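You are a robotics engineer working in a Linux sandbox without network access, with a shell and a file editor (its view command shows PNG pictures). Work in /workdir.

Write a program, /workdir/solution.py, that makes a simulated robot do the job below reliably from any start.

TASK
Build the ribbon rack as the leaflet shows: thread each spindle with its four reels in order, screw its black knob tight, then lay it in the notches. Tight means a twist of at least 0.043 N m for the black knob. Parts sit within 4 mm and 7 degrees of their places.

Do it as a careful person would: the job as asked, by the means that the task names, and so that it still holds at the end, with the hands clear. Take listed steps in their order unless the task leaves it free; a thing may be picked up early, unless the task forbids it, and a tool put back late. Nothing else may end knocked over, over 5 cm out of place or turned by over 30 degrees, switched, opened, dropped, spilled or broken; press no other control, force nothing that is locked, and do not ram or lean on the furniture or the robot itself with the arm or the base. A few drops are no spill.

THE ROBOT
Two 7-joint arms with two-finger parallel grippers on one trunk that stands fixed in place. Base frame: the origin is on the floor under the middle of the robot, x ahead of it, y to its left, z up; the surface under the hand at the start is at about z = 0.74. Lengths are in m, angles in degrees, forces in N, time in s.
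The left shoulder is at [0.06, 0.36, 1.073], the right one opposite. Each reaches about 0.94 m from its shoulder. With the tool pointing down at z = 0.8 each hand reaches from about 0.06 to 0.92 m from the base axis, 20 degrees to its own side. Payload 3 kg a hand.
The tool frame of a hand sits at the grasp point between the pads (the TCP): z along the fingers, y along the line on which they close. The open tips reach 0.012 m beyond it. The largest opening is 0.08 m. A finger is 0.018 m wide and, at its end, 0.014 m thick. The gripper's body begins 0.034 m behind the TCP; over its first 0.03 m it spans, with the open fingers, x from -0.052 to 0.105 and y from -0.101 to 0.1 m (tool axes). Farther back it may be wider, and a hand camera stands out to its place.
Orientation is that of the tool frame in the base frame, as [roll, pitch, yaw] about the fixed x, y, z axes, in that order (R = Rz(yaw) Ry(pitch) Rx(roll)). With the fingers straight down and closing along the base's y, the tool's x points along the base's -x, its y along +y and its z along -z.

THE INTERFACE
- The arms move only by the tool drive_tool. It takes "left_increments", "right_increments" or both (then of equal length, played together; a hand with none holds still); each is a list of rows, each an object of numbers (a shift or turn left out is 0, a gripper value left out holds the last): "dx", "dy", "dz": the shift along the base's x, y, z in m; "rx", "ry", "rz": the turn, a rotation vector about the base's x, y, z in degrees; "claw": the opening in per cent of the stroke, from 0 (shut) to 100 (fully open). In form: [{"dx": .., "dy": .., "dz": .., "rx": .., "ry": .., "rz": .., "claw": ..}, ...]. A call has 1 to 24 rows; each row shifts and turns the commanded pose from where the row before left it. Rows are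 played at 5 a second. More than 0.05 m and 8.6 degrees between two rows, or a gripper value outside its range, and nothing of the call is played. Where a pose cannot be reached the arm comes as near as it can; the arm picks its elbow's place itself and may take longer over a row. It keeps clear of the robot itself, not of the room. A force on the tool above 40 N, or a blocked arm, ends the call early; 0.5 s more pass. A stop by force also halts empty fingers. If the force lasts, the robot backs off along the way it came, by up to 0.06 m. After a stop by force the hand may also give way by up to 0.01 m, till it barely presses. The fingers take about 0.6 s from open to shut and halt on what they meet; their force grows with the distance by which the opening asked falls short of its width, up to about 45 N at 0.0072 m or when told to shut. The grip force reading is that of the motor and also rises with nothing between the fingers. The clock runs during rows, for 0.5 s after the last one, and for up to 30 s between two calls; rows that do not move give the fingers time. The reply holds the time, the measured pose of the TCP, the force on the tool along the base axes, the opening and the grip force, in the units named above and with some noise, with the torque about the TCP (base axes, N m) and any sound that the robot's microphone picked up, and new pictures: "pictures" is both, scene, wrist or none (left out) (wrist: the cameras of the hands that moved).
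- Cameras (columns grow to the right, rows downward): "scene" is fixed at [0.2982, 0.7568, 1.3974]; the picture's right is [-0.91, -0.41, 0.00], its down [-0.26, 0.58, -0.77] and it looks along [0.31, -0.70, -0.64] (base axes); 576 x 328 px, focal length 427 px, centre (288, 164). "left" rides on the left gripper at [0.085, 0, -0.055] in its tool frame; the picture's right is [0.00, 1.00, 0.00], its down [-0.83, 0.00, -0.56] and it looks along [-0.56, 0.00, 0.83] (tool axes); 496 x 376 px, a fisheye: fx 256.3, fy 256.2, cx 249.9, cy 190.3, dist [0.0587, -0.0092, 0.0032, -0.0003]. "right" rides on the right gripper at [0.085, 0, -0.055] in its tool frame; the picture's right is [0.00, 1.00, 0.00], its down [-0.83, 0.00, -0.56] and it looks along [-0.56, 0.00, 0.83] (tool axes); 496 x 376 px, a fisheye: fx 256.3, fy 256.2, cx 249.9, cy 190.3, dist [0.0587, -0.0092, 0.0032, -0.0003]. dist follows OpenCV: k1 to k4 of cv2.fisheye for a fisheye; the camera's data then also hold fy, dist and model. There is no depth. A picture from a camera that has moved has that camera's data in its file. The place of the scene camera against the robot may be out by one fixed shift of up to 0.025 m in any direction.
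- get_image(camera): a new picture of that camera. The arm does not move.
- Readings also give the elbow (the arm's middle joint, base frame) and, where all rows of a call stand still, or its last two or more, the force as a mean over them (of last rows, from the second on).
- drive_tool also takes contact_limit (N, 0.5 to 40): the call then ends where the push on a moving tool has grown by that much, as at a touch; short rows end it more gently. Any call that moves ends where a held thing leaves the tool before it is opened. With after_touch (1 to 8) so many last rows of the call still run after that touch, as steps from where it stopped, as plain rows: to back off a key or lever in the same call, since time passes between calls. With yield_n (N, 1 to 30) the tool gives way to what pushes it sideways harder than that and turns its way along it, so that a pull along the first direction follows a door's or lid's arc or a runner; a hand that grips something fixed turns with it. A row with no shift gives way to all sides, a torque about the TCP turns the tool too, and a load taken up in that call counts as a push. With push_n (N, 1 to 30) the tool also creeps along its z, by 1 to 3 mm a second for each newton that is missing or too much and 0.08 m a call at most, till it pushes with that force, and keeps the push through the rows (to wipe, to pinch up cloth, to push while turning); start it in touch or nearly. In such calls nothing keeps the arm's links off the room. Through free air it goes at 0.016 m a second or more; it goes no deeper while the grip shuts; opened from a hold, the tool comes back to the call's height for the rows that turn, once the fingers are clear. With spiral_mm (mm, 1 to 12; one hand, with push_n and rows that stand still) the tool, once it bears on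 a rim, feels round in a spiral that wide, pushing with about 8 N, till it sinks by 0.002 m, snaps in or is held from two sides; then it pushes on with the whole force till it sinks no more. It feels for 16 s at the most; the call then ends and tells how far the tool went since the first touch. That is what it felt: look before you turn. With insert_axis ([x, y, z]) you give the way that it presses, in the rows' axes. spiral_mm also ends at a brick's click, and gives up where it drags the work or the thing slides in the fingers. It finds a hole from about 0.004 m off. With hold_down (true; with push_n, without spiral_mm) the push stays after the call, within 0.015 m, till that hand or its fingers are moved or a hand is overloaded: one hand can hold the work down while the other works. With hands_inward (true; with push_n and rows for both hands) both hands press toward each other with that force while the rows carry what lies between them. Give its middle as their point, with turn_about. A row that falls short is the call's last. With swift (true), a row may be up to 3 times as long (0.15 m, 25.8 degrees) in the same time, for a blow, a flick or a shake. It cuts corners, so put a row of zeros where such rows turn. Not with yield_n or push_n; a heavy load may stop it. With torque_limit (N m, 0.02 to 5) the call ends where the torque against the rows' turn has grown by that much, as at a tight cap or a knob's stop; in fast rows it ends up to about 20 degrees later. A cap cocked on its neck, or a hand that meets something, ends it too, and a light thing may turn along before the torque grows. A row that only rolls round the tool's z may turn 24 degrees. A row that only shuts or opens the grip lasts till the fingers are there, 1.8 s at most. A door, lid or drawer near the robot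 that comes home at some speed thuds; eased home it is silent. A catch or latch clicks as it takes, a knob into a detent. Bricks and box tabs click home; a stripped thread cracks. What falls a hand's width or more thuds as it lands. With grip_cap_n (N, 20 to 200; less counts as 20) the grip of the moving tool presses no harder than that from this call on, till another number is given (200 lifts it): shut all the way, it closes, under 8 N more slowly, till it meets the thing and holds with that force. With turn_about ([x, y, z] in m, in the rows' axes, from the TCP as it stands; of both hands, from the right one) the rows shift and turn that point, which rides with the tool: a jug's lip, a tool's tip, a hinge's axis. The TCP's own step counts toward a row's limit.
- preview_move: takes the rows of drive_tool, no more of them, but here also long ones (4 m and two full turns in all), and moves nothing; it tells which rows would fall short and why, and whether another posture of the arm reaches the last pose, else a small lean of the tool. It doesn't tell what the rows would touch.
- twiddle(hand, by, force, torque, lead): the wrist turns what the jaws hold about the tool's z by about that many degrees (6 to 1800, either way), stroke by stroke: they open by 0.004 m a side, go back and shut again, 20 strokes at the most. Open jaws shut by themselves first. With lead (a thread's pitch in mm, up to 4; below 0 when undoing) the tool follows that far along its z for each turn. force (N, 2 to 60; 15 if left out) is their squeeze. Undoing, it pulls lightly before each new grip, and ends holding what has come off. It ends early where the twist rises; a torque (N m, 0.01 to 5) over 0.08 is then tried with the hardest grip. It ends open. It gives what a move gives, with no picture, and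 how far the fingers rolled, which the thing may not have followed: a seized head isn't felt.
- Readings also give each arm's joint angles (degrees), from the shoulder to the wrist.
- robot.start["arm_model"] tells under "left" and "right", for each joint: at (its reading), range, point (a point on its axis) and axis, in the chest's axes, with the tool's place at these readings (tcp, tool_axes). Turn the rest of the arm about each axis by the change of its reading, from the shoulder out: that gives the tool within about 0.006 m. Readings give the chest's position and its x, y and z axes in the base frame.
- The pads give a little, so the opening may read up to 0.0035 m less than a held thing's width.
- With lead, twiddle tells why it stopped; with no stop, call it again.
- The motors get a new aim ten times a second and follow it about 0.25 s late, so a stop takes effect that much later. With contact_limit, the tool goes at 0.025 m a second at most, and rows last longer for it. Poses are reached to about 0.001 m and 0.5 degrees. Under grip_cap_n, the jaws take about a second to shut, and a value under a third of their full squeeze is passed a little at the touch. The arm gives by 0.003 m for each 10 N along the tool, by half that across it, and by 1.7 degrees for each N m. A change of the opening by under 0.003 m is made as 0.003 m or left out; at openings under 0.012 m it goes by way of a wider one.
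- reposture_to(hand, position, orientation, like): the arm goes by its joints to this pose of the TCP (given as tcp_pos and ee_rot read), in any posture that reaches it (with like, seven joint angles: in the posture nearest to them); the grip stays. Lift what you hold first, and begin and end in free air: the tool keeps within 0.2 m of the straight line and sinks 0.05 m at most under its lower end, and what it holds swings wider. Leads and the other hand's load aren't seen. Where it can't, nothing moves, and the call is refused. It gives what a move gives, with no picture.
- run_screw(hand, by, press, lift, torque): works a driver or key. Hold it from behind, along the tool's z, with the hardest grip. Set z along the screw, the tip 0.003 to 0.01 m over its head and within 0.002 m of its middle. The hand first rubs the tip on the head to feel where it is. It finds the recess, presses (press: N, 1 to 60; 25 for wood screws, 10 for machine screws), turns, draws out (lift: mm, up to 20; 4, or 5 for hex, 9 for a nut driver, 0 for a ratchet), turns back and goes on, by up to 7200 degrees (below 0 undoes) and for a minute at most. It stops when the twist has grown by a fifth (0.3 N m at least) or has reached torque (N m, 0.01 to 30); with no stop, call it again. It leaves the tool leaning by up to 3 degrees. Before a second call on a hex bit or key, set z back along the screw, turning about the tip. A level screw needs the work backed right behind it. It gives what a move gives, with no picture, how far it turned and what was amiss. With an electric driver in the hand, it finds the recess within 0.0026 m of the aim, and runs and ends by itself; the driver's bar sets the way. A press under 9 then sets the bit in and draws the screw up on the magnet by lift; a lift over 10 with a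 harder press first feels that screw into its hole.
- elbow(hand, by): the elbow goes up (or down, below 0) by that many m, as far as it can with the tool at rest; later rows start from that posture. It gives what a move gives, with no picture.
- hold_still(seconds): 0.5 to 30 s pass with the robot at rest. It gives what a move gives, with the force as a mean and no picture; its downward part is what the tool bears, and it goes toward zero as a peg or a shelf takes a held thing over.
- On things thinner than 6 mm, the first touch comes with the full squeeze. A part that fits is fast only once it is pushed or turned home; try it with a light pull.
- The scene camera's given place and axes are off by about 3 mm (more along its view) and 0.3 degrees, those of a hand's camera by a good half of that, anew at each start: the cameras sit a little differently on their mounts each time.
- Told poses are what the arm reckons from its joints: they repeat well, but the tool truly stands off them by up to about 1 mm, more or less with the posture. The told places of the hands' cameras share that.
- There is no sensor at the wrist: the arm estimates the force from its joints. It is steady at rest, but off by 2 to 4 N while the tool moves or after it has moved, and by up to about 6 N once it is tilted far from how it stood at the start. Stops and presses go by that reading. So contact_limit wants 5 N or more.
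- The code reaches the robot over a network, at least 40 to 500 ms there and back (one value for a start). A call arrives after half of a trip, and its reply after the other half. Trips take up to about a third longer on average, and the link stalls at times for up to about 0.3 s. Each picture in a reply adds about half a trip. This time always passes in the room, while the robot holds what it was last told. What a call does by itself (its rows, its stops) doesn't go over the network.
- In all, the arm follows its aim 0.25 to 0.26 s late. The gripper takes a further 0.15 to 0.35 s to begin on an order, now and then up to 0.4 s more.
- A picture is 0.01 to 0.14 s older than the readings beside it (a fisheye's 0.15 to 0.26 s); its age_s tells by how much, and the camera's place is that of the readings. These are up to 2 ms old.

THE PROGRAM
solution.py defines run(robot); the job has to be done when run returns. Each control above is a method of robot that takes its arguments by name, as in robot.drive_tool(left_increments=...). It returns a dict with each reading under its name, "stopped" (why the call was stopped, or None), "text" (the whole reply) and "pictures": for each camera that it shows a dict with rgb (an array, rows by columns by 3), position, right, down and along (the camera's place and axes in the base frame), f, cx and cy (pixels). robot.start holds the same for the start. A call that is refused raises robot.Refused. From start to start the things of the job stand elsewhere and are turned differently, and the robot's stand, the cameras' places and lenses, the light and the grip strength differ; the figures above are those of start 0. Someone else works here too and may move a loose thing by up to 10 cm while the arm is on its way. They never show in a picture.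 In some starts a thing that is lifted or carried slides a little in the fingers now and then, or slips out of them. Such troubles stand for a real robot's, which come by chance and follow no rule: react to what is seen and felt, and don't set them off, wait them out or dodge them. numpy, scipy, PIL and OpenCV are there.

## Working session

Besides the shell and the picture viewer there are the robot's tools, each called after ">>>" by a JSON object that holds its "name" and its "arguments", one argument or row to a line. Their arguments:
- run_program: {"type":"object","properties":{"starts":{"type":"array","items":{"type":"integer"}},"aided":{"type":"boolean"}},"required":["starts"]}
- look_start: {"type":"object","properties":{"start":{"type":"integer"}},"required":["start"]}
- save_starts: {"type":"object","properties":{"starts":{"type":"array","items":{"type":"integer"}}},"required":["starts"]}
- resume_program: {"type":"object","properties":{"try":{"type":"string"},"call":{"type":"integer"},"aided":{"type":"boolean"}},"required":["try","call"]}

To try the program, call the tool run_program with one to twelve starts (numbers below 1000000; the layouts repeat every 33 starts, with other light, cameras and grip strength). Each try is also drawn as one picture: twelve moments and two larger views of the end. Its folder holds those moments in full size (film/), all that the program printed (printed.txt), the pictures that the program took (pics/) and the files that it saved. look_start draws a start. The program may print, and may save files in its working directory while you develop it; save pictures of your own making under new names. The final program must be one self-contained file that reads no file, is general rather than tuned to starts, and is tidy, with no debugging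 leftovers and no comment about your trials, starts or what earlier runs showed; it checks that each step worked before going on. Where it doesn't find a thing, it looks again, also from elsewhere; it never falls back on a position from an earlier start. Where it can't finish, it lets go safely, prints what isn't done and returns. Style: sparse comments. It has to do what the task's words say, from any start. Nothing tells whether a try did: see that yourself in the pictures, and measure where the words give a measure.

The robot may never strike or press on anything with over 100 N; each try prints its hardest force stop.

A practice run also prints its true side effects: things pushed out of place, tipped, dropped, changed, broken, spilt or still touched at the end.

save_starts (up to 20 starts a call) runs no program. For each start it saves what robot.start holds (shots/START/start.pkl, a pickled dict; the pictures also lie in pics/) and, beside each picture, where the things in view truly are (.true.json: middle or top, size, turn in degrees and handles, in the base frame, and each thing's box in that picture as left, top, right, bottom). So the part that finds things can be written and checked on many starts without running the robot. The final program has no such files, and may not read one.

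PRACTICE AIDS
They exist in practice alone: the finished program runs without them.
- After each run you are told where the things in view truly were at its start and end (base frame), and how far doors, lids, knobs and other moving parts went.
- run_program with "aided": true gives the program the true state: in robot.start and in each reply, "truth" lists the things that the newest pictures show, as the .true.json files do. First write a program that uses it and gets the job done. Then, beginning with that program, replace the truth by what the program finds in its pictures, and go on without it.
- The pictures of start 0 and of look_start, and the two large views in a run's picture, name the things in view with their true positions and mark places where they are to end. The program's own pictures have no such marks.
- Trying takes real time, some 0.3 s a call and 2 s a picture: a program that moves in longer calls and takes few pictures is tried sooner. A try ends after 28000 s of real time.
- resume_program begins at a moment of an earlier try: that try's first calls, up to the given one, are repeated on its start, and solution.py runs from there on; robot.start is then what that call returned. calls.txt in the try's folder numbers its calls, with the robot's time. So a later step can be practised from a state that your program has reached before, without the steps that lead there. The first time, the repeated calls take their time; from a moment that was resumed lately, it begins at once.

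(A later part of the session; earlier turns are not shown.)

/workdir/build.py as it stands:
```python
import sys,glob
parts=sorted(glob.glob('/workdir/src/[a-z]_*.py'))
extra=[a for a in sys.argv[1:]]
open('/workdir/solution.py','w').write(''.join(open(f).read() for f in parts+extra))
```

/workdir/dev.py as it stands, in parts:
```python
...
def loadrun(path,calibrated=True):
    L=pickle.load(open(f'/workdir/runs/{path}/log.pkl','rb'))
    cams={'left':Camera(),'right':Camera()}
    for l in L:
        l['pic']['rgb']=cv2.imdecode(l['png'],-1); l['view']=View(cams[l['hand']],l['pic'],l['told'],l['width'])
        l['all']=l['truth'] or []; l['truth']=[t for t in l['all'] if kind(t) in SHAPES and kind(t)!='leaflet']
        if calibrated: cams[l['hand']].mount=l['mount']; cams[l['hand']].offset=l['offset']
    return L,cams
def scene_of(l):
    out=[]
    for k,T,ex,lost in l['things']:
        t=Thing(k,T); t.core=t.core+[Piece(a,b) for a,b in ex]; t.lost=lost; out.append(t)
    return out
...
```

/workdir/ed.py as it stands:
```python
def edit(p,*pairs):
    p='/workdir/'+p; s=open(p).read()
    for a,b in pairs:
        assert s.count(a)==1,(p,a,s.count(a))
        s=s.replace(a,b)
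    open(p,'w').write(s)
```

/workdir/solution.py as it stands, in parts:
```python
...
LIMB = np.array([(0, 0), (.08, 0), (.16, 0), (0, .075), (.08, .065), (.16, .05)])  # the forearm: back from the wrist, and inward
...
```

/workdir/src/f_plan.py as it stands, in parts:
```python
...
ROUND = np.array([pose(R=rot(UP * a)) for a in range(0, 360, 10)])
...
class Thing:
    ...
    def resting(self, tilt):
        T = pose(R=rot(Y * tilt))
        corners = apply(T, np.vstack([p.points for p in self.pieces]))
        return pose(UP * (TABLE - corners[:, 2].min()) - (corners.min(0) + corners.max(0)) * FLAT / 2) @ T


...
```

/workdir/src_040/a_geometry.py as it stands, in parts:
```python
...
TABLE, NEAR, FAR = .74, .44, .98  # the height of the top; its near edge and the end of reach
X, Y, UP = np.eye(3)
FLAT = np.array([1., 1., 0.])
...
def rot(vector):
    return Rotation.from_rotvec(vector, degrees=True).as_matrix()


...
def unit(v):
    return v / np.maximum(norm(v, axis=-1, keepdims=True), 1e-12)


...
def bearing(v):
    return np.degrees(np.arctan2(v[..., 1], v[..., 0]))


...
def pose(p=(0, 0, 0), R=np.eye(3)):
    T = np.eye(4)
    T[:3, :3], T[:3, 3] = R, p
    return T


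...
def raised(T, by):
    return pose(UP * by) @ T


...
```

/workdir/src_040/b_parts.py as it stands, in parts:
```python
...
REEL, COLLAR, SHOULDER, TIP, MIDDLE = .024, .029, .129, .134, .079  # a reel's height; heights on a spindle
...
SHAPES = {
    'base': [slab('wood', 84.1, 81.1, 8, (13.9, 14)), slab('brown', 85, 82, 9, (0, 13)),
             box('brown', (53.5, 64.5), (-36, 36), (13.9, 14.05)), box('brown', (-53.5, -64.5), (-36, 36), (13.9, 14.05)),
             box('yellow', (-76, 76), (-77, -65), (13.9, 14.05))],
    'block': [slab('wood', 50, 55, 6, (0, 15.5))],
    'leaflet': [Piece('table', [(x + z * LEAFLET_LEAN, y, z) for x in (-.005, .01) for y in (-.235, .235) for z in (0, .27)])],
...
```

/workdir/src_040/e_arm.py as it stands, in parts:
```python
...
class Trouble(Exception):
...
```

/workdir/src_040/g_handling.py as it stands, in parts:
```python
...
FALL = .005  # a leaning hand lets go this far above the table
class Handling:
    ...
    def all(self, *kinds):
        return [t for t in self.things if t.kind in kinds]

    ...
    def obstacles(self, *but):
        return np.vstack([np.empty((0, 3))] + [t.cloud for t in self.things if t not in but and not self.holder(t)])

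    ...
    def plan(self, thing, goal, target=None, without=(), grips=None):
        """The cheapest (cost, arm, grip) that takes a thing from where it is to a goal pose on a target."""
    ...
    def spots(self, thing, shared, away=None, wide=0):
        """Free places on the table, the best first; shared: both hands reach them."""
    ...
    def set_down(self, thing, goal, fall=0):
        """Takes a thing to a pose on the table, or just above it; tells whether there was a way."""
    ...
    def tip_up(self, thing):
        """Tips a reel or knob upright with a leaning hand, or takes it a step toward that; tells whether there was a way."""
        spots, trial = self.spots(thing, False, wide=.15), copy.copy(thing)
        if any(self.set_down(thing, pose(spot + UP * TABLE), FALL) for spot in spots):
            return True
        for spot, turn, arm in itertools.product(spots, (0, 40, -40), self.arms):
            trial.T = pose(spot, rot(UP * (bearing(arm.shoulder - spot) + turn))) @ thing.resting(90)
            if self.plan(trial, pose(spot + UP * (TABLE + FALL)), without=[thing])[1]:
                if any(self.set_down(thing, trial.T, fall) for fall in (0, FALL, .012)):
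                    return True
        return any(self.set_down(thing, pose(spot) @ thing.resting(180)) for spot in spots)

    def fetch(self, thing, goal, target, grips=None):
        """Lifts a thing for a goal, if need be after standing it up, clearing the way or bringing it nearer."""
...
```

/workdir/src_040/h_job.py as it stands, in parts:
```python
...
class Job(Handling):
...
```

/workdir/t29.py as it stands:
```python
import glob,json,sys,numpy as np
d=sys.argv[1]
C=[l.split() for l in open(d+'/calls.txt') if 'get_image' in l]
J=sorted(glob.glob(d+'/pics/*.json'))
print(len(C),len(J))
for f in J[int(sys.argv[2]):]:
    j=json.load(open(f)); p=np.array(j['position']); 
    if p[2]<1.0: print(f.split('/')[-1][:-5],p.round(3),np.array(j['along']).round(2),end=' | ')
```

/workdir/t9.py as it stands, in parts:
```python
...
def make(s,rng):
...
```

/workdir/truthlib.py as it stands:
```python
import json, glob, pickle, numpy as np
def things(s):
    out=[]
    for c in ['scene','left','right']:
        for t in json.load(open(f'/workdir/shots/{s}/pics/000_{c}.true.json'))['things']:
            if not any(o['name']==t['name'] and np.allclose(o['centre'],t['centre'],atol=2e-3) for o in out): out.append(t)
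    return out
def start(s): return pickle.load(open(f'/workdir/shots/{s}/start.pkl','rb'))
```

```bash
cd /workdir; cat > t32.py <<'E'
from t9 import *
L,_=loadrun('040_start73')
for n in (14,28,56,98):
    J=make(0,np.random.default_rng(0)); J.things=scene_of(L[n])
    k=min(J.all('knob'),key=lambda t:t.T[1,3]); k.lost=False
    print(n,k.T[:3,3],J.all('leaflet')[0].T[:3,3],'pick',J.plan(k,None)[0])
    for spot in J.spots(k,False,wide=.15):
        trial=copy.copy(k); out=[]
        for a in range(0,360,20):
            trial.T=pose(spot,rot(UP*a))@k.resting(90)
            c,arm,g=J.plan(trial,pose(spot+UP*(TABLE+FALL)),without=[k])
            if arm: out.append(f'{a}:{arm.name[0]}{c:.0f}')
        print('  ',spot,[round(bearing(a.shoulder-spot)%360) for a in J.arms],*out)
E
python3 t32.py
```

```text
14 [ 0.7517 -0.3281  0.7548] [0.92 0.14 0.74] pick 0.4443173743352844
   [ 0.7517 -0.3281  0.    ] [135, 183] 240:r12 260:r12 280:r11
   [ 0.79 -0.34  0.  ] [136, 182] 240:r12 260:r11 280:r13
   [ 0.71 -0.33  0.  ] [133, 183] 60:r14 240:r12 260:r12 280:r11 300:r11
   [ 0.75 -0.37  0.  ] [133, 179] 240:r12 260:r11 280:r11
   [ 0.79 -0.3   0.  ] [138, 185] 240:r12 260:r12 280:r12
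   [ 0.71 -0.37  0.  ] [132, 179] 60:r14 240:r12 260:r12 280:r11 300:r12
28 [ 0.7818 -0.2999  0.7548] [0.92 0.14 0.74] pick 0.48364728181256683
   [ 0.7818 -0.2999  0.    ] [138, 185] 240:r12 260:r12 280:r12
   [ 0.78 -0.34  0.  ] [136, 182] 240:r12 260:r12 280:r12
   [ 0.74 -0.3   0.  ] [136, 185] 240:r12 260:r12 280:r11 300:r13
   [ 0.74 -0.34  0.  ] [134, 182] 240:r12 260:r12 280:r11
   [ 0.81 -0.37  0.  ] [136, 179] 120:r12 240:r12 260:r12
   [ 0.77 -0.38  0.  ] [134, 178] 120:r14 240:r12 260:r11 280:r12
56 [ 0.7098 -0.317   0.7548] [0.92 0.14 0.74] pick 0.523133506629295
   [ 0.7098 -0.317   0.    ] [134, 184] 60:r14 240:r12 260:r12 280:r11 300:r11
   [ 0.75 -0.32  0.  ] [135, 183] 240:r12 260:r12 280:r11
   [ 0.67 -0.33  0.  ] [131, 183] 40:r12 240:r12 260:r12 280:r11 300:r11 320:r12
   [ 0.71 -0.36  0.  ] [132, 180] 60:r14 240:r12 260:r12 280:r11 300:r12
   [ 0.75 -0.36  0.  ] [134, 180] 240:r12 260:r11 280:r11
   [ 0.67 -0.37  0.  ] [130, 179] 40:r12 240:r12 260:r12 280:r11 300:r11 320:r12
98 [ 0.6333 -0.3504  0.7548] [0.92 0.14 0.74] pick 0.5150464661772006
   [ 0.6333 -0.3504  0.    ] [129, 181] 0:r12 20:r12 40:r12 240:r12 260:r12 280:r11 300:r11 320:r11 340:r12
   [ 0.64 -0.39  0.  ] [128, 177] 0:r13 20:r12 40:r11 120:r13 240:r12 260:r12 280:r11 300:r11 320:r11 340:r12
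   [ 0.66 -0.32  0.  ] [131, 184] 40:r12 240:r12 260:r12 280:r11 300:r11 320:r11
   [ 0.68 -0.36  0.  ] [131, 180] 40:r13 240:r12 260:r12 280:r11 300:r11 320:r13
   [ 0.68 -0.4   0.  ] [129, 176] 40:r12 60:r15 240:r12 260:r12 280:r11 300:r11
   [ 0.7  -0.32  0.  ] [133, 184] 60:r15 240:r12 260:r12 280:r11 300:r11
```

```bash
cd /workdir; cat > /tmp/e1.py <<'E'
from ed import edit
edit('src/g_handling.py',
("""        spots, trial = self.spots(thing, False, wide=.15), copy.copy(thing)
""","""        spots = self.spots(thing, False, wide=.15)
"""),
("""        for spot, turn, arm in itertools.product(spots, (0, 40, -40), self.arms):
            trial.T = pose(spot, rot(UP * (bearing(arm.shoulder - spot) + turn))) @ thing.resting(90)
            if self.plan(trial, pose(spot + UP * (TABLE + FALL)), without=[thing])[1]:
                if any(self.set_down(thing, trial.T, fall) for fall in (0, FALL, .012)):
                    return True
""","""        for spot in spots:
            lying = [Thing(thing.kind, pose(spot) @ turn @ thing.resting(90)) for turn in ROUND[::2]]
            costs = [self.plan(trial, pose(spot + UP * (TABLE + FALL)), without=[thing])[0] for trial in lying]
            for k, fall in itertools.product(np.argsort(costs), (0, FALL, .012)):
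                if np.isfinite(costs[k]) and self.set_down(thing, lying[k].T, fall):
                    return True
"""))
E
PYTHONPATH=. python3 /tmp/e1.py; cat > t32.py <<'E'
from t9 import *
import itertools
L,_=loadrun('040_start73')
rng=np.random.default_rng(int(sys.argv[1])); bad=0
for it in range(int(sys.argv[2])):
    J=make(0,np.random.default_rng(0)); J.things=scene_of(L[14])
    for x in J.things:
        if len(x.core)>len(SHAPES[x.kind]): x.grips=[]
    k=min(J.all('knob'),key=lambda t:t.T[1,3]) if it%3 else J.all('teal')[0]
    for x in J.things: x.lost=False
    sp=max(J.all('spindle'),key=lambda x:len(x.core))
    while 1:
        k.T=pose((rng.uniform(.5,.86),rng.uniform(-.45,.55),0),rot(UP*rng.uniform(0,360)))@k.resting(180 if it%6==1 else 90)
        if cKDTree(J.obstacles(k)*FLAT).query(k.cloud*FLAT)[0].min()>.01: break
    p=k.T[:2,3].copy(); t0=time.time()
    def shove(arm,t,way):
        d=way[-1][:3,3]-way[0][:3,3]; t.T=pose(d-unit(d)*.01)@t.T; J.log.append('SHOVE')
    J.shove=shove
    for _ in range(5):
        try: J.fetch(k,raised(sp.T,TIP if k.kind=='knob' else .1),sp,[g for g in k.grips if g.T[2,2]<-.99] if k.kind=='knob' else None); break
        except Trouble as e: J.log.append('' if 'pushed' in str(e) else '!!'+str(e))
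    print(it,k.kind,p.round(2),'%.0fs'%(time.time()-t0),' '.join(x for x in J.log if x[:1] not in '@'),flush=True)
E
(timeout 560 python3 t32.py 1 24 > /tmp/b0.txt 2>&1 & timeout 560 python3 t32.py 2 24 > /tmp/b1.txt 2>&1; wait); cat /tmp/b0.txt /tmp/b1.txt | sed -E 's/\[[0-9.]+\]//g' | cut -c1-150
```

```text
0 teal [ 0.85 -0.14] 11s tealR/20° >0.78,-0.16 tealR/55° >0.78,-0.15 tealR
0 teal [ 0.57 -0.41] 0s tealR/55° >0.62,-0.42 tealR
1 knob [ 0.64 -0.26] 20s knobR/52° >0.63,-0.36 knobR/52° >0.63,-0.36 knobR
2 knob [0.63 0.47] 33s knobL/40°(5) >0.61,-0.34 knobR/52° >0.62,-0.34 knobR
3 teal [0.58 0.45] 20s tealL >0.76,-0.06 tealR/55° >0.75,-0.05 tealR
4 knob [0.82 0.19] 222s SHOVE !!no grip reaches the knob !!no grip reaches the knob !!no grip reaches the knob !!no grip reaches the knob
5 knob [0.8  0.06] 0s knobR/52°(10) >0.80,-0.29 knobR
6 teal [0.62 0.06] 1s tealR/38° >0.75,-0.05 tealR
7 knob [ 0.54 -0.41] 8s knobR/52° >0.61,-0.42 knobR/52° >0.62,-0.42 knobR
8 knob [ 0.77 -0.06] 7s knobR >0.80,-0.27 knobR/52° >0.80,-0.29 knobR
9 teal [ 0.57 -0.26] 4s tealR >0.63,-0.42 tealR/55° >0.62,-0.42 tealR
10 knob [ 0.53 -0.42] 0s knobR/52° >0.62,-0.42 knobR
11 knob [0.71 0.06] 7s knobR >0.70,-0.29 knobR/52° >0.71,-0.30 knobR
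12 teal [0.78 0.13] 21s tealL >0.76,-0.06 tealR/55° >0.75,-0.05 tealR
```

```bash
cd /workdir; cat >> ex21.py <<'E'


def _stop(self, *a):
    raise Trouble('enough')
_ps = Job.build
Job.put_spindle = lambda self, *a: sys.exit() if 0 else (_ for _ in ()).throw(KeyError('enough'))
def _b(self):
    try: return _ps(self)
    except KeyError: return False
Job.build = _b
E
python3 build.py hooks.py ex21.py
```

```text
(no output)
```

>>> {"name": "resume_program", "arguments": {
  "try": "runs/037_start73",
  "call": 824,
  "aided": true
}}

```text
start 73: the program ran to its end; ended at 1583 s after 155 calls; force stops 0; side effects: none; picture: runs/041_start73/film.png
truly, at the start (base frame, m): rack base middle [0.661, 0.198, 0.747], turned 70.0 degrees; notched cheek middle [0.686, 0.416, 0.783], turned -99.0 degrees; notched cheek middle [0.677, 0.362, 0.783], turned -99.0 degrees; wooden spindle middle [0.502, 0.125, 0.807], turned -26.0 degrees; red ribbon reel middle [0.742, -0.026, 0.752], turned 171.0 degrees; orange ribbon reel middle [0.626, -0.054, 0.752], turned -137.0 degrees; yellow ribbon reel middle [0.642, 0.035, 0.752], turned 130.0 degrees; green ribbon reel middle [0.822, 0.055, 0.752], turned 158.0 degrees; wooden spindle middle [0.619, 0.541, 0.807], turned -62.0 degrees; teal ribbon reel middle [0.737, -0.124, 0.752], turned 15.0 degrees; blue ribbon reel middle [0.519, 0.371, 0.752], turned -105.0 degrees; purple ribbon reel middle [0.514, -0.158, 0.752], turned -36.0 degrees; pink ribbon reel middle [0.547, 0.025, 0.752], turned 174.0 degrees; black knob middle [0.519, 0.251, 0.755], turned -30.0 degrees; black knob middle [0.552, 0.531, 0.755], turned 94.0 degrees; cheek block middle [0.681, 0.389, 0.748], turned -99.0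 degrees
truly, at the end (base frame, m): rack base middle [0.66, 0.198, 0.747], turned 70.0 degrees; notched cheek middle [0.64, 0.143, 0.781], turned -110.0 degrees; notched cheek middle [0.681, 0.254, 0.781], turned -110.0 degrees; wooden spindle middle [0.612, -0.151, 0.807], turned -46.0 degrees; red ribbon reel middle [0.613, -0.151, 0.781], turned 169.0 degrees; orange ribbon reel middle [0.613, -0.151, 0.805], turned 172.0 degrees; yellow ribbon reel middle [0.613, -0.151, 0.829], turned 148.0 degrees; green ribbon reel middle [0.613, -0.151, 0.853], turned 84.0 degrees; wooden spindle middle [0.619, 0.541, 0.807], turned -62.0 degrees; teal ribbon reel middle [0.737, -0.124, 0.752], turned 15.0 degrees; blue ribbon reel middle [0.72, 0.479, 0.752], turned -156.0 degrees; purple ribbon reel middle [0.514, -0.158, 0.752], turned -36.0 degrees; pink ribbon reel middle [0.547, 0.025, 0.752], turned 174.0 degrees; black knob middle [0.612, -0.151, 0.888], turned -23.0 degrees; black knob middle [0.552, 0.531, 0.755], turned 94.0 degrees; cheek block middle [0.682, 0.39, 0.748], turned -99.0 degrees
```

```bash
cd /workdir; grep -E "pick knob|lower knob|Trouble|leant|stays|seated" runs/041_start73/printed.txt | cut -c1-170; python3 build.py; md5sum solution.py
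```

```text
    #14 g/pick knob q 0.79 moved [0.5 0.9 0. ] err [-0.3  1.1  0.8]
[74] #15 t1468 pick knob right lean 0 cost 0.4 w 0.0281
[83] #16 t1482 lower knob at [ 0.7491 -0.3125  0.7538] dz -0.9 F [-1.7 -0.1  2.3] err [ 0.9 -0.7 -1.2]
    #18 g/pick knob q 0.59 moved [-0.3 -0.4  0. ] err [ 0.3 -0.1  0.8]
[101] #19 t1503 pick knob right lean 52 cost 2.0 w 0.0281
[110] #20 t1518 lower knob at [ 0.7491 -0.3112  0.7458] dz 0.8 F [-1.6 -1.1 -2.5] err [-0.9  0.8 -0.7]
    #22 g/pick knob q 0.88 moved [1.1 1.  0. ] err [0.1 1.3 0.5]
[125] #23 t1538 pick knob right lean 0 cost 0.0 w 0.03
    #26 g/stays spindle q 0.85 moved [1.3 0.7 0. ] err [ 0.4  0.3 -0. ]
[145] #27 t1567 stays False q 0.85 [-0.3 -0.3  2.8] [('woode', [0.613, -0.151, 0.807]), ('black', [0.613, -0.15, 0.888])]
[149] #28 t1571 seated knob True q 0.90
99dab93180284c0e827a1a80504b8a18  solution.py
```

```bash
cd /workdir; rm -rf src_040; cp -r src src_042; cp solution.py final_042.py; awk 'length>135' solution.py | wc -l
```

```text
0
```

>>> {"name": "run_program", "arguments": {
  "starts": [78,79,80,81,82,83,84,85,86,87],
  "aided": false
}}

```text
start 78: the program ran to its end; ended at 1062 s after 678 calls; force stops 0; side effects: none; picture: runs/042_start78/film.png
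truly, at the start (base frame, m): rack base middle [0.683, 0.098, 0.747], turned -95.0 degrees; notched cheek middle [0.732, 0.296, 0.783], turned -104.0 degrees; notched cheek middle [0.719, 0.243, 0.783], turned -104.0 degrees; wooden spindle middle [0.832, 0.073, 0.807], turned -123.0 degrees; red ribbon reel middle [0.791, -0.185, 0.752], turned 53.0 degrees; orange ribbon reel middle [0.529, -0.35, 0.752], turned -1.0 degrees; yellow ribbon reel middle [0.62, -0.062, 0.752], turned 137.0 degrees; green ribbon reel middle [0.786, -0.076, 0.752], turned 58.0 degrees; wooden spindle middle [0.571, 0.476, 0.807], turned -122.0 degrees; teal ribbon reel middle [0.674, -0.218, 0.752], turned -168.0 degrees; blue ribbon reel middle [0.547, -0.192, 0.752], turned 105.0 degrees; purple ribbon reel middle [0.624, -0.318, 0.752], turned 112.0 degrees; pink ribbon reel middle [0.526, 0.138, 0.752], turned -2.0 degrees; black knob middle [0.539, -0.002, 0.755], turned 28.0 degrees; black knob middle [0.831, 0.177, 0.755], turned 87.0 degrees; cheek block middle [0.725, 0.269, 0.748], turned -104.0 degrees
truly, at the end (base frame, m): rack base middle [0.683, 0.098, 0.747], turned -95.0 degrees; notched cheek middle [0.678, 0.039, 0.781], turned -95.0 degrees; notched cheek middle [0.688, 0.157, 0.781], turned -95.0 degrees; wooden spindle middle [0.65, 0.114, 0.796], turned 175.0 degrees; red ribbon reel middle [0.652, 0.139, 0.795], turned -5.0 degrees; orange ribbon reel middle [0.65, 0.113, 0.795], turned -5.0 degrees; yellow ribbon reel middle [0.648, 0.089, 0.795], turned -5.0 degrees; green ribbon reel middle [0.646, 0.064, 0.795], turned -5.0 degrees; wooden spindle middle [0.718, 0.108, 0.796], turned 175.0 degrees; teal ribbon reel middle [0.72, 0.133, 0.795],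 turned 175.0 degrees; blue ribbon reel middle [0.717, 0.106, 0.795], turned -5.0 degrees; purple ribbon reel middle [0.716, 0.082, 0.795], turned -5.0 degrees; pink ribbon reel middle [0.713, 0.058, 0.795], turned -5.0 degrees; black knob middle [0.643, 0.037, 0.796], turned -5.0 degrees; black knob middle [0.711, 0.031, 0.796], turned -5.0 degrees
The rack is built.

start 79: the program ran to its end; ended at 1411 s after 764 calls; force stops 1, the hardest at 40 N; side effects: none; picture: runs/042_start79/film.png
truly, at the start (base frame, m): rack base middle [0.659, 0.104, 0.747], turned 85.0 degrees; notched cheek middle [0.695, 0.323, 0.783], turned -96.0 degrees; notched cheek middle [0.69, 0.269, 0.783], turned -96.0 degrees; wooden spindle middle [0.569, 0.428, 0.807], turned -53.0 degrees; red ribbon reel middle [0.614, -0.058, 0.752], turned -73.0 degrees; orange ribbon reel middle [0.56, -0.174, 0.752], turned 20.0 degrees; yellow ribbon reel middle [0.695, -0.159, 0.752], turned -148.0 degrees; green ribbon reel middle [0.502, 0.244, 0.752], turned -177.0 degrees; wooden spindle middle [0.505, 0.503, 0.807], turned 161.0 degrees; teal ribbon reel middle [0.831, -0.189, 0.752], turned -111.0 degrees; blue ribbon reel middle [0.698, -0.071, 0.752], turned 69.0 degrees; purple ribbon reel middle [0.816, -0.064, 0.752], turned -51.0 degrees; pink ribbon reel middle [0.825, 0.102, 0.752], turned 126.0 degrees; black knob middle [0.503, 0.162, 0.755], turned -88.0 degrees; black knob middle [0.821, 0.324, 0.755], turned -34.0 degrees; cheek block middle [0.693, 0.296, 0.748], turned -96.0 degrees
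truly, at the end (base frame, m): rack base middle [0.659, 0.104, 0.747], turned 85.0 degrees; notched cheek middle [0.654, 0.045, 0.781], turned -94.0 degrees; notched cheek middle [0.664, 0.163, 0.781], turned -95.0 degrees; wooden spindle middle [0.692, 0.089, 0.796], turned 175.0 degrees; red ribbon reel middle [0.69, 0.063, 0.795], turned 175.0 degrees; orange ribbon reel middle [0.692, 0.09, 0.795], turned -5.0 degrees; yellow ribbon reel middle [0.695, 0.114, 0.795], turned 175.0 degrees; green ribbon reel middle [0.696, 0.138, 0.795], turned -5.0 degrees; wooden spindle middle [0.625, 0.095, 0.796], turned 175.0 degrees; teal ribbon reel middle [0.622, 0.07, 0.795], turned -5.0 degrees; blue ribbon reel middle [0.625, 0.096, 0.795], turned -5.0 degrees; purple ribbon reel middle [0.627, 0.12, 0.795], turned -5.0 degrees; pink ribbon reel middle [0.629, 0.144, 0.795], turned 175.0 degrees; black knob middle [0.699, 0.166, 0.796], turned 175.0 degrees; black knob middle [0.632, 0.172, 0.796], turned -5.0 degrees
Trouble: the teal reel is not where it was.
The rack is built.

start 80: the program ran to its end; ended at 1015 s after 671 calls; force stops 0; side effects: none; picture: runs/042_start80/film.png
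truly, at the start (base frame, m): rack base middle [0.662, 0.21, 0.747], turned -80.0 degrees; notched cheek middle [0.749, 0.454, 0.783], turned -85.0 degrees; notched cheek middle [0.754, 0.4, 0.783], turned -85.0 degrees; wooden spindle middle [0.798, 0.241, 0.807], turned 33.0 degrees; red ribbon reel middle [0.632, -0.049, 0.752], turned 164.0 degrees; orange ribbon reel middle [0.715, -0.036, 0.752], turned -20.0 degrees; yellow ribbon reel middle [0.731, -0.168, 0.752], turned -84.0 degrees; green ribbon reel middle [0.567, 0.032, 0.752], turned -129.0 degrees; wooden spindle middle [0.55, 0.438, 0.807], turned 163.0 degrees; teal ribbon reel middle [0.522, -0.137, 0.752], turned 149.0 degrees; blue ribbon reel middle [0.507, 0.261, 0.752], turned -46.0 degrees; purple ribbon reel middle [0.633, -0.138, 0.752], turned 104.0 degrees; pink ribbon reel middle [0.518, 0.169, 0.752], turned -162.0 degrees; black knob middle [0.546, -0.04, 0.755], turned -93.0 degrees; black knob middle [0.648, 0.387, 0.755], turned 175.0 degrees; cheek block middle [0.752, 0.427, 0.748], turned -85.0 degrees
truly, at the end (base frame, m): rack base middle [0.662, 0.21, 0.747], turned -80.0 degrees; notched cheek middle [0.651, 0.268, 0.781], turned -79.0 degrees; notched cheek middle [0.672, 0.152, 0.781], turned -80.0 degrees; wooden spindle middle [0.625, 0.215, 0.796], turned 10.0 degrees; red ribbon reel middle [0.621, 0.24, 0.795], turned -170.0 degrees; orange ribbon reel middle [0.626, 0.214, 0.795], turned 10.0 degrees; yellow ribbon reel middle [0.63, 0.19, 0.795], turned -170.0 degrees; green ribbon reel middle [0.634, 0.166, 0.795], turned -170.0 degrees; wooden spindle middle [0.692, 0.228, 0.796], turned -170.0 degrees; teal ribbon reel middle [0.688, 0.253, 0.795],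 turned -170.0 degrees; blue ribbon reel middle [0.692, 0.229, 0.795], turned 10.0 degrees; purple ribbon reel middle [0.697, 0.203, 0.795], turned -170.0 degrees; pink ribbon reel middle [0.701, 0.179, 0.795], turned -169.0 degrees; black knob middle [0.639, 0.139, 0.796], turned 10.0 degrees; black knob middle [0.706, 0.152, 0.796], turned -168.0 degrees; cheek block middle [0.752, 0.427, 0.748], turned -85.0 degrees
The rack is built.

start 81: the program ran to its end; ended at 1146 s after 683 calls; force stops 0; side effects: none; picture: runs/042_start81/film.png
truly, at the start (base frame, m): rack base middle [0.67, 0.065, 0.747], turned -95.0 degrees; notched cheek middle [0.75, 0.263, 0.783], turned -91.0 degrees; notched cheek middle [0.748, 0.209, 0.783], turned -91.0 degrees; wooden spindle middle [0.623, 0.2, 0.807], turned -93.0 degrees; red ribbon reel middle [0.54, -0.182, 0.752], turned 85.0 degrees; orange ribbon reel middle [0.565, -0.295, 0.752], turned -104.0 degrees; yellow ribbon reel middle [0.688, -0.25, 0.752], turned 96.0 degrees; green ribbon reel middle [0.776, -0.123, 0.752], turned -9.0 degrees; wooden spindle middle [0.822, 0.102, 0.807], turned -125.0 degrees; teal ribbon reel middle [0.808, -0.245, 0.752], turned 111.0 degrees; blue ribbon reel middle [0.525, 0.108, 0.752], turned 75.0 degrees; purple ribbon reel middle [0.522, -0.085, 0.752], turned 70.0 degrees; pink ribbon reel middle [0.647, -0.116, 0.752], turned -93.0 degrees; black knob middle [0.532, 0.184, 0.755], turned -15.0 degrees; black knob middle [0.665, 0.342, 0.755], turned -95.0 degrees; cheek block middle [0.749, 0.236, 0.748], turned -91.0 degrees
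truly, at the end (base frame, m): rack base middle [0.67, 0.065, 0.747], turned -95.0 degrees; notched cheek middle [0.665, 0.006, 0.781], turned -95.0 degrees; notched cheek middle [0.676, 0.123, 0.781], turned -95.0 degrees; wooden spindle middle [0.705, 0.074, 0.796], turned -3.0 degrees; red ribbon reel middle [0.64, 0.104, 0.795], turned -5.0 degrees; orange ribbon reel middle [0.638, 0.078, 0.795], turned 175.0 degrees; yellow ribbon reel middle [0.636, 0.054, 0.795], turned -5.0 degrees; green ribbon reel middle [0.633, 0.03, 0.795], turned -5.0 degrees; wooden spindle middle [0.638, 0.079, 0.796], turned 175.0 degrees; teal ribbon reel middle [0.708, 0.099, 0.795], turned 175.0 degrees; blue ribbon reel middle [0.705, 0.073, 0.795], turned -5.0 degrees; purple ribbon reel middle [0.703, 0.049, 0.795], turned 175.0 degrees; pink ribbon reel middle [0.701, 0.025, 0.795], turned -5.0 degrees; black knob middle [0.698, -0.003, 0.796], turned 175.0 degrees; black knob middle [0.631, 0.002, 0.796], turned -5.0 degrees
The rack is built.

start 82: the program ran to its end; ended at 1393 s after 684 calls; force stops 0; side effects: none; picture: runs/042_start82/film.png
truly, at the start (base frame, m): rack base middle [0.689, 0.118, 0.747], turned -69.0 degrees; notched cheek middle [0.838, 0.337, 0.783], turned -100.0 degrees; notched cheek middle [0.829, 0.284, 0.783], turned -100.0 degrees; wooden spindle middle [0.595, 0.27, 0.807], turned 10.0 degrees; red ribbon reel middle [0.741, -0.304, 0.752], turned -142.0 degrees; orange ribbon reel middle [0.591, -0.126, 0.752], turned 29.0 degrees; yellow ribbon reel middle [0.533, 0.027, 0.752], turned 92.0 degrees; green ribbon reel middle [0.849, 0.025, 0.752], turned 89.0 degrees; wooden spindle middle [0.535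, 0.15, 0.807], turned -158.0 degrees; teal ribbon reel middle [0.68, -0.158, 0.752], turned 168.0 degrees; blue ribbon reel middle [0.716, -0.063, 0.752], turned -57.0 degrees; purple ribbon reel middle [0.847, -0.127, 0.752], turned -85.0 degrees; pink ribbon reel middle [0.568, -0.256, 0.752], turned -93.0 degrees; black knob middle [0.567, 0.351, 0.755], turned -106.0 degrees; black knob middle [0.661, 0.33, 0.755], turned 106.0 degrees; cheek block middle [0.833, 0.31, 0.748], turned -100.0 degrees
truly, at the end (base frame, m): rack base middle [0.69, 0.118, 0.747], turned -69.0 degrees; notched cheek middle [0.669, 0.174, 0.781], turned 111.0 degrees; notched cheek middle [0.711, 0.063, 0.781], turned 111.0 degrees; wooden spindle middle [0.717, 0.143, 0.796], turned 21.0 degrees; red ribbon reel middle [0.645, 0.142, 0.795], turned -159.0 degrees; orange ribbon reel middle [0.655, 0.117, 0.795], turned 19.0 degrees; yellow ribbon reel middle [0.663, 0.094, 0.795], turned 20.0 degrees; green ribbon reel middle [0.672, 0.071, 0.795], turned -159.0 degrees; wooden spindle middle [0.654, 0.118, 0.796], turned -159.0 degrees; teal ribbon reel middle [0.708, 0.167, 0.795], turned -160.0 degrees; blue ribbon reel middle [0.718, 0.142, 0.795], turned -160.0 degrees; purple ribbon reel middle [0.726, 0.119, 0.795], turned 21.0 degrees; pink ribbon reel middle [0.735, 0.096, 0.795], turned 21.0 degrees; black knob middle [0.681, 0.045, 0.796], turned -160.0 degrees; black knob middle [0.744, 0.071, 0.796], turned -159.0 degrees
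The rack is built.

start 83: the program ran to its end; ended at 1300 s after 742 calls; force stops 1, the hardest at 40 N; side effects: none; picture: runs/042_start83/film.png
truly, at the start (base frame, m): rack base middle [0.657, 0.023, 0.747], turned -90.0 degrees; notched cheek middle [0.691, 0.217, 0.783], turned -98.0 degrees; notched cheek middle [0.683, 0.164, 0.783], turned -98.0 degrees; wooden spindle middle [0.531, 0.145, 0.807], turned -172.0 degrees; red ribbon reel middle [0.519, -0.06, 0.752], turned 77.0 degrees; orange ribbon reel middle [0.712, -0.44, 0.752], turned -176.0 degrees; yellow ribbon reel middle [0.627, -0.278, 0.752], turned 5.0 degrees; green ribbon reel middle [0.603, -0.448, 0.752], turned -138.0 degrees; wooden spindle middle [0.507, 0.226, 0.807], turned 145.0 degrees; teal ribbon reel middle [0.844, -0.36, 0.752], turned -15.0 degrees; blue ribbon reel middle [0.71, -0.243, 0.752], turned 164.0 degrees; purple ribbon reel middle [0.587, -0.158, 0.752], turned 70.0 degrees; pink ribbon reel middle [0.843, 0.037, 0.752], turned 19.0 degrees; black knob middle [0.513, 0.023, 0.755], turned 101.0 degrees; black knob middle [0.588, 0.22, 0.755], turned 173.0 degrees; cheek block middle [0.687, 0.19, 0.748], turned -98.0 degrees
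truly, at the end (base frame, m): rack base middle [0.657, 0.023, 0.747], turned -90.0 degrees; notched cheek middle [0.656, -0.036, 0.781], turned -90.0 degrees; notched cheek middle [0.656, 0.082, 0.781], turned -90.0 degrees; wooden spindle middle [0.622, 0.035, 0.796], turned 180.0 degrees; red ribbon reel middle [0.622, 0.061, 0.795], turned 180.0 degrees; orange ribbon reel middle [0.622, 0.034, 0.795], turned 179.0 degrees; yellow ribbon reel middle [0.622, 0.01, 0.795], turned 180.0 degrees; green ribbon reel middle [0.622, -0.014, 0.795], turned -180.0 degrees; wooden spindle middle [0.69, 0.036, 0.796], turned 180.0 degrees; teal ribbon reel middle [0.69, 0.061, 0.795], turned 0.0 degrees; blue ribbon reel middle [0.69, 0.035, 0.795], turned 180.0 degrees; purple ribbon reel middle [0.69, 0.01, 0.795], turned 0.0 degrees; pink ribbon reel middle [0.69, -0.014, 0.795], turned 180.0 degrees; black knob middle [0.622, -0.042, 0.796], turned -4.0 degrees; black knob middle [0.69, -0.042, 0.796], turned 180.0 degrees
Trouble: the teal reel is not where it was.
The rack is built.

start 84: the program ran to its end; ended at 1464 s after 896 calls; force stops 0; side effects: none; picture: runs/042_start84/film.png
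truly, at the start (base frame, m): rack base middle [0.736, -0.004, 0.747], turned -83.0 degrees; notched cheek middle [0.691, 0.194, 0.783], turned -104.0 degrees; notched cheek middle [0.678, 0.142, 0.783], turned -104.0 degrees; wooden spindle middle [0.683, -0.152, 0.807], turned 43.0 degrees; red ribbon reel middle [0.531, -0.203, 0.752], turned -28.0 degrees; orange ribbon reel middle [0.648, -0.231, 0.752], turned -177.0 degrees; yellow ribbon reel middle [0.762, -0.38, 0.752], turned 69.0 degrees; green ribbon reel middle [0.554, -0.309, 0.752], turned 142.0 degrees; wooden spindle middle [0.567, 0.247, 0.807], turned -37.0 degrees; teal ribbon reel middle [0.526, -0.032, 0.752], turned 31.0 degrees; blue ribbon reel middle [0.504, -0.111, 0.752], turned -86.0 degrees; purple ribbon reel middle [0.74, -0.24, 0.752], turned -11.0 degrees; pink ribbon reel middle [0.564, 0.067, 0.752], turned 65.0 degrees; black knob middle [0.67, 0.403, 0.755], turned 166.0 degrees; black knob middle [0.582, 0.385, 0.755], turned 107.0 degrees; cheek block middle [0.684, 0.168, 0.748], turned -104.0 degrees
truly, at the end (base frame, m): rack base middle [0.736, -0.005, 0.747], turned -83.0 degrees; notched cheek middle [0.728, 0.054, 0.781], turned -83.0 degrees; notched cheek middle [0.743, -0.063, 0.781], turned -83.0 degrees; wooden spindle middle [0.7, 0.002, 0.796], turned 7.0 degrees; red ribbon reel middle [0.697, 0.028, 0.795], turned 8.0 degrees; orange ribbon reel middle [0.7, 0.002, 0.795], turned -173.0 degrees; yellow ribbon reel middle [0.703, -0.023, 0.795], turned 7.0 degrees; green ribbon reel middle [0.706, -0.047, 0.795], turned -173.0 degrees; wooden spindle middle [0.767, 0.011, 0.796], turned -173.0 degrees; teal ribbon reel middle [0.764, 0.036, 0.795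], turned 7.0 degrees; blue ribbon reel middle [0.768, 0.01, 0.795], turned -173.0 degrees; purple ribbon reel middle [0.771, -0.014, 0.795], turned 7.0 degrees; pink ribbon reel middle [0.774, -0.038, 0.795], turned 7.0 degrees; black knob middle [0.71, -0.074, 0.796], turned -173.0 degrees; black knob middle [0.777, -0.065, 0.796], turned -173.0 degrees
Trouble: the front spindle slipped out.
Trouble: the purple reel slipped out.
Trouble: the purple reel slipped out.
The rack is built.

start 85: the program ran to its end; ended at 1161 s after 672 calls; force stops 0; side effects: none; picture: runs/042_start85/film.png
truly, at the start (base frame, m): rack base middle [0.773, 0.073, 0.747], turned 11.0 degrees; notched cheek middle [0.729, 0.357, 0.783], turned -95.0 degrees; notched cheek middle [0.724, 0.303, 0.783], turned -95.0 degrees; wooden spindle middle [0.573, 0.005, 0.807], turned -41.0 degrees; red ribbon reel middle [0.681, -0.08, 0.752], turned 138.0 degrees; orange ribbon reel middle [0.832, -0.279, 0.752], turned -178.0 degrees; yellow ribbon reel middle [0.865, -0.072, 0.752], turned 87.0 degrees; green ribbon reel middle [0.589, 0.128, 0.752], turned 12.0 degrees; wooden spindle middle [0.682, 0.215, 0.807], turned 178.0 degrees; teal ribbon reel middle [0.612, -0.277, 0.752], turned 4.0 degrees; blue ribbon reel middle [0.584, -0.075, 0.752], turned -65.0 degrees; purple ribbon reel middle [0.724, -0.229, 0.752], turned -14.0 degrees; pink ribbon reel middle [0.863, -0.165, 0.752], turned 96.0 degrees; black knob middle [0.58, 0.067, 0.755], turned 92.0 degrees; black knob middle [0.558, 0.23, 0.755], turned 132.0 degrees; cheek block middle [0.727, 0.33, 0.748], turned -95.0 degrees
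truly, at the end (base frame, m): rack base middle [0.772, 0.076, 0.747], turned 11.0 degrees; notched cheek middle [0.83, 0.088, 0.781], turned -169.0 degrees; notched cheek middle [0.714, 0.064, 0.781], turned -168.0 degrees; wooden spindle middle [0.768, 0.04, 0.796], turned 101.0 degrees; red ribbon reel middle [0.743, 0.035, 0.795], turned -79.0 degrees; orange ribbon reel middle [0.768, 0.04, 0.795], turned -78.0 degrees; yellow ribbon reel middle [0.792, 0.045, 0.795], turned 102.0 degrees; green ribbon reel middle [0.816, 0.05, 0.795], turned -78.0 degrees; wooden spindle middle [0.753, 0.107, 0.796], turned -78.0 degrees; teal ribbon reel middle [0.728, 0.102, 0.795], turned 102.0 degrees; blue ribbon reel middle [0.755, 0.107, 0.795], turned 102.0 degrees; purple ribbon reel middle [0.778, 0.112, 0.795], turned 102.0 degrees; pink ribbon reel middle [0.802, 0.117, 0.795], turned -78.0 degrees; black knob middle [0.829, 0.123, 0.796], turned -78.0 degrees; black knob middle [0.843, 0.055, 0.796], turned -79.0 degrees
The rack is built.

start 86: the program ran to its end; ended at 2479 s after 1324 calls; force stops 0; side effects: rack spindle on the floor; rack reel red on the floor; rack reel orange on the floor; rack reel yellow on the floor; rack reel green on the floor; rack knob on the floor; picture: runs/042_start86/film.png
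truly, at the start (base frame, m): rack base middle [0.68, 0.19, 0.747], turned -90.0 degrees; notched cheek middle [0.749, 0.427, 0.783], turned -51.0 degrees; notched cheek middle [0.783, 0.385, 0.783], turned -51.0 degrees; wooden spindle middle [0.653, 0.33, 0.807], turned 110.0 degrees; red ribbon reel middle [0.536, -0.022, 0.752], turned -82.0 degrees; orange ribbon reel middle [0.745, -0.22, 0.752], turned -71.0 degrees; yellow ribbon reel middle [0.523, 0.188, 0.752], turned -129.0 degrees; green ribbon reel middle [0.835, 0.067, 0.752], turned 106.0 degrees; wooden spindle middle [0.564, 0.489, 0.807], turned 160.0 degrees; teal ribbon reel middle [0.819, 0.196, 0.752], turned 95.0 degrees; blue ribbon reel middle [0.829, -0.043, 0.752], turned 80.0 degrees; purple ribbon reel middle [0.636, -0.099, 0.752], turned 16.0 degrees; pink ribbon reel middle [0.637, -0.005, 0.752], turned -29.0 degrees; black knob middle [0.6, 0.412, 0.755], turned -134.0 degrees; black knob middle [0.548, 0.346, 0.755], turned 73.0 degrees; cheek block middle [0.766, 0.406, 0.748], turned -51.0 degrees
truly, at the end (base frame, m): rack base middle [0.68, 0.19, 0.747], turned -90.0 degrees; notched cheek middle [0.679, 0.131, 0.781], turned -90.0 degrees; notched cheek middle [0.68, 0.249, 0.781], turned -90.0 degrees; wooden spindle middle [0.171, 0.873, 0.024], turned 80.0 degrees; red ribbon reel middle [0.194, 0.868, 0.024], turned 82.0 degrees; orange ribbon reel middle [0.17, 0.873, 0.025], turned 82.0 degrees; yellow ribbon reel middle [0.147, 0.877, 0.024], turned 82.0 degrees; green ribbon reel middle [0.123, 0.881, 0.025], turned -98.0 degrees; wooden spindle middle [0.564, 0.489, 0.807], turned 160.0 degrees; teal ribbon reel middle [0.819, 0.196, 0.752], turned 95.0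 degrees; blue ribbon reel middle [0.829, -0.043, 0.752], turned 80.0 degrees; purple ribbon reel middle [0.636, -0.099, 0.752], turned 16.0 degrees; pink ribbon reel middle [0.637, -0.005, 0.752], turned -29.0 degrees; black knob middle [0.6, 0.412, 0.755], turned -134.0 degrees; black knob middle [0.095, 0.886, 0.024], turned 81.0 degrees; cheek block middle [0.766, 0.406, 0.748], turned -51.0 degrees
Trouble: the left arm fell short.
Trouble: the green reel slipped out.
Trouble: the front spindle slipped out.
Trouble: the front spindle is not to be found.
Trouble: the front spindle is not to be found.
Trouble: the front spindle is not to be found.
Trouble: the front spindle is not to be found.
Trouble: the front spindle is not to be found.
Trouble: the front spindle is not to be found.
Trouble: the front spindle is not to be found.
Trouble: the front spindle is not to be found.
Trouble: the front spindle is not to be found.
Trouble: the front spindle is not to be found.
Trouble: the front spindle is not to be found.
Trouble: the front spindle is not to be found.
Trouble: the front spindle is not to be found.
Not done: the front spindle is not on the base; the teal reel is not on the back spindle; the blue reel is not on the back spindle; the purple reel is not on the back spindle; the pink reel is not on the back spindle; the back knob is not on the back spindle; the back spindle is not on the base

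start 87: the program ran to its end; ended at 1324 s after 783 calls; force stops 0; side effects: none; picture: runs/042_start87/film.png
truly, at the start (base frame, m): rack base middle [0.687, 0.11, 0.747], turned -91.0 degrees; notched cheek middle [0.787, 0.319, 0.783], turned -82.0 degrees; notched cheek middle [0.795, 0.265, 0.783], turned -82.0 degrees; wooden spindle middle [0.563, 0.365, 0.807], turned 55.0 degrees; red ribbon reel middle [0.623, -0.074, 0.752], turned -140.0 degrees; orange ribbon reel middle [0.726, -0.229, 0.752], turned 180.0 degrees; yellow ribbon reel middle [0.685, -0.341, 0.752], turned 38.0 degrees; green ribbon reel middle [0.786, -0.157, 0.752], turned 176.0 degrees; wooden spindle middle [0.552, 0.269, 0.807], turned -111.0 degrees; teal ribbon reel middle [0.537, 0.014, 0.752], turned 42.0 degrees; blue ribbon reel middle [0.569, -0.205, 0.752], turned 95.0 degrees; purple ribbon reel middle [0.827, 0.099, 0.752], turned -35.0 degrees; pink ribbon reel middle [0.798, -0.058, 0.752], turned 71.0 degrees; black knob middle [0.652, 0.295, 0.755], turned 5.0 degrees; black knob middle [0.566, 0.186, 0.755], turned 12.0 degrees; cheek block middle [0.791, 0.292, 0.748], turned -82.0 degrees
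truly, at the end (base frame, m): rack base middle [0.687, 0.11, 0.747], turned -91.0 degrees; notched cheek middle [0.688, 0.169, 0.781], turned -91.0 degrees; notched cheek middle [0.685, 0.051, 0.781], turned -92.0 degrees; wooden spindle middle [0.721, 0.121, 0.796], turned -1.0 degrees; red ribbon reel middle [0.654, 0.148, 0.795], turned 179.0 degrees; orange ribbon reel middle [0.654, 0.124, 0.795], turned 178.0 degrees; yellow ribbon reel middle [0.653, 0.098, 0.795], turned -2.0 degrees; green ribbon reel middle [0.652, 0.073, 0.795], turned 178.0 degrees; wooden spindle middle [0.654, 0.123, 0.796], turned 178.0 degrees; teal ribbon reel middle [0.721, 0.147, 0.795], turned -1.0 degrees; blue ribbon reel middle [0.721, 0.123, 0.795], turned 179.0 degrees; purple ribbon reel middle [0.72, 0.096, 0.795], turned -1.0 degrees; pink ribbon reel middle [0.72, 0.072, 0.795], turned 179.0 degrees; black knob middle [0.652, 0.046, 0.796], turned 179.0 degrees; black knob middle [0.719, 0.044, 0.796], turned 179.0 degrees
Trouble: the orange reel is not where it was.
The rack is built.
```

```bash
cd /workdir; grep -v "drive_tool$\|get_image$\|reposture_to$" runs/042_start79/calls.txt | head; ls runs/042_start86 runs/042_start86/film; python3 t29.py runs/042_start86 20 | cut -c1-4000
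```

```text
runs/042_start86:
calls.txt
film
film.png
pics
printed.txt
solution.py

runs/042_start86/film:
00_0s.png
01_53s.png
02_142s.png
03_219s.png
04_347s.png
05_536s.png
06_822s.png
07_1016s.png
08_1270s.png
09_1584s.png
10_2092s.png
11_2479s.png
272 275
102_left [0.594 0.129 0.914] [ 0.56  0.01 -0.83] | 107_left [0.757 0.362 0.903] [ 0.44  0.36 -0.83] | 116_left [0.755 0.362 0.859] [ 0.44  0.35 -0.83] | 119_left [0.644 0.248 0.905] [ 0.56 -0.   -0.83] | 129_left [0.645 0.248 0.916] [ 0.55 -0.   -0.84] | 133_left [0.598 0.394 0.959] [ 0.36 -0.43 -0.83] | 142_left [0.597 0.394 0.903] [ 0.36 -0.43 -0.83] | 147_left [0.7   0.079 0.947] [ 0.19 -0.52 -0.83] | 153_left [0.701 0.08  0.971] [ 0.19 -0.53 -0.83] | 158_left [0.481 0.042 0.85 ] [ 0.36 -0.43 -0.83] | 163_left [0.482 0.043 0.809] [ 0.36 -0.44 -0.83] | 167_left [0.701 0.08  0.984] [ 0.19 -0.53 -0.83] | 208_left [0.701 0.08  0.983] [ 0.19 -0.54 -0.82] | 215_left [0.701 0.08  0.898] [ 0.19 -0.53 -0.82] | 219_left [0.7   0.079 0.951] [ 0.19 -0.53 -0.82] | 227_right [ 0.702 -0.293  0.85 ] [ 0.28  0.49 -0.83] | 233_right [ 0.702 -0.294  0.81 ] [ 0.28  0.5  -0.82] | 236_right [ 0.702 -0.08   0.985] [ 0.18  0.53 -0.83] | 240_right [ 0.701 -0.081  0.896] [ 0.19  0.55 -0.81] | 244_right [ 0.701 -0.082  0.949] [ 0.19  0.55 -0.81] | 249_right [0.442 0.159 0.85 ] [ 0.53  0.19 -0.83] | 254_right [0.442 0.158 0.81 ] [ 0.53  0.2  -0.83] | 257_right [ 0.701 -0.082  0.985] [ 0.19  0.53 -0.83] | 263_right [ 0.701 -0.08   0.898] [ 0.19  0.53 -0.82] | 267_right [ 0.7   -0.08   0.951] [ 0.19  0.54 -0.82] | 273_left [0.743 0.082 0.838] [ 0.68 -0.12 -0.72] | 280_left [0.742 0.082 0.803] [ 0.68 -0.12 -0.72] | 354_left [0.897 0.09  0.875] [-0.23 -0.08 -0.97] | 359_left [0.896 0.091 0.836] [-0.23 -0.08 -0.97] | 370_left [0.751 0.058 0.938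] [-0.09 -0.24 -0.97] | 374_left [0.749 0.052 0.992] [-0.09 -0.24 -0.97] | 378_left [0.519 0.426 0.856] [ 0.19 -0.53 -0.82] | 383_left [0.52  0.426 0.815] [ 0.19 -0.53 -0.83] | 387_left [0.761 0.08  0.989] [-0.21 -0.52 -0.83] | 390_left [ 0.699 -0.082  0.989] [ 0.21  0.53 -0.82] | 400_left [ 0.798 -0.051  0.948] [-0.45  0.33 -0.83] | 403_left [ 0.799 -0.051  0.954] [-0.45  0.33 -0.83] | 414_left [ 0.7   -0.08   0.986] [ 0.2   0.52 -0.83] | 426_left [ 0.698 -0.079  0.945] [ 0.2   0.53 -0.83] | 437_left [ 0.698 -0.078  0.945] [ 0.2   0.53 -0.82] | 450_left [ 0.696 -0.078  0.945] [ 0.2   0.53 -0.83] | 462_left [ 0.695 -0.078  0.945] [ 0.2   0.53 -0.82] | 474_left [ 0.695 -0.077  0.945] [ 0.2   0.53 -0.83] | 487_left [ 0.694 -0.076  0.946] [ 0.2   0.52 -0.83] | 499_left [ 0.693 -0.075  0.944] [ 0.21  0.53 -0.82] | 511_left [ 0.691 -0.074  0.945] [ 0.21  0.53 -0.82] | 518_right [ 0.693 -0.074  0.986] [ 0.19  0.53 -0.83] | 524_right [ 0.694 -0.074  0.946] [ 0.18  0.53 -0.83] | 527_right [ 0.681 -0.117  0.991] [ 0.    0.98 -0.19] | 533_left [0.683 0.183 0.986] [-0.01 -0.98 -0.19] | 
```

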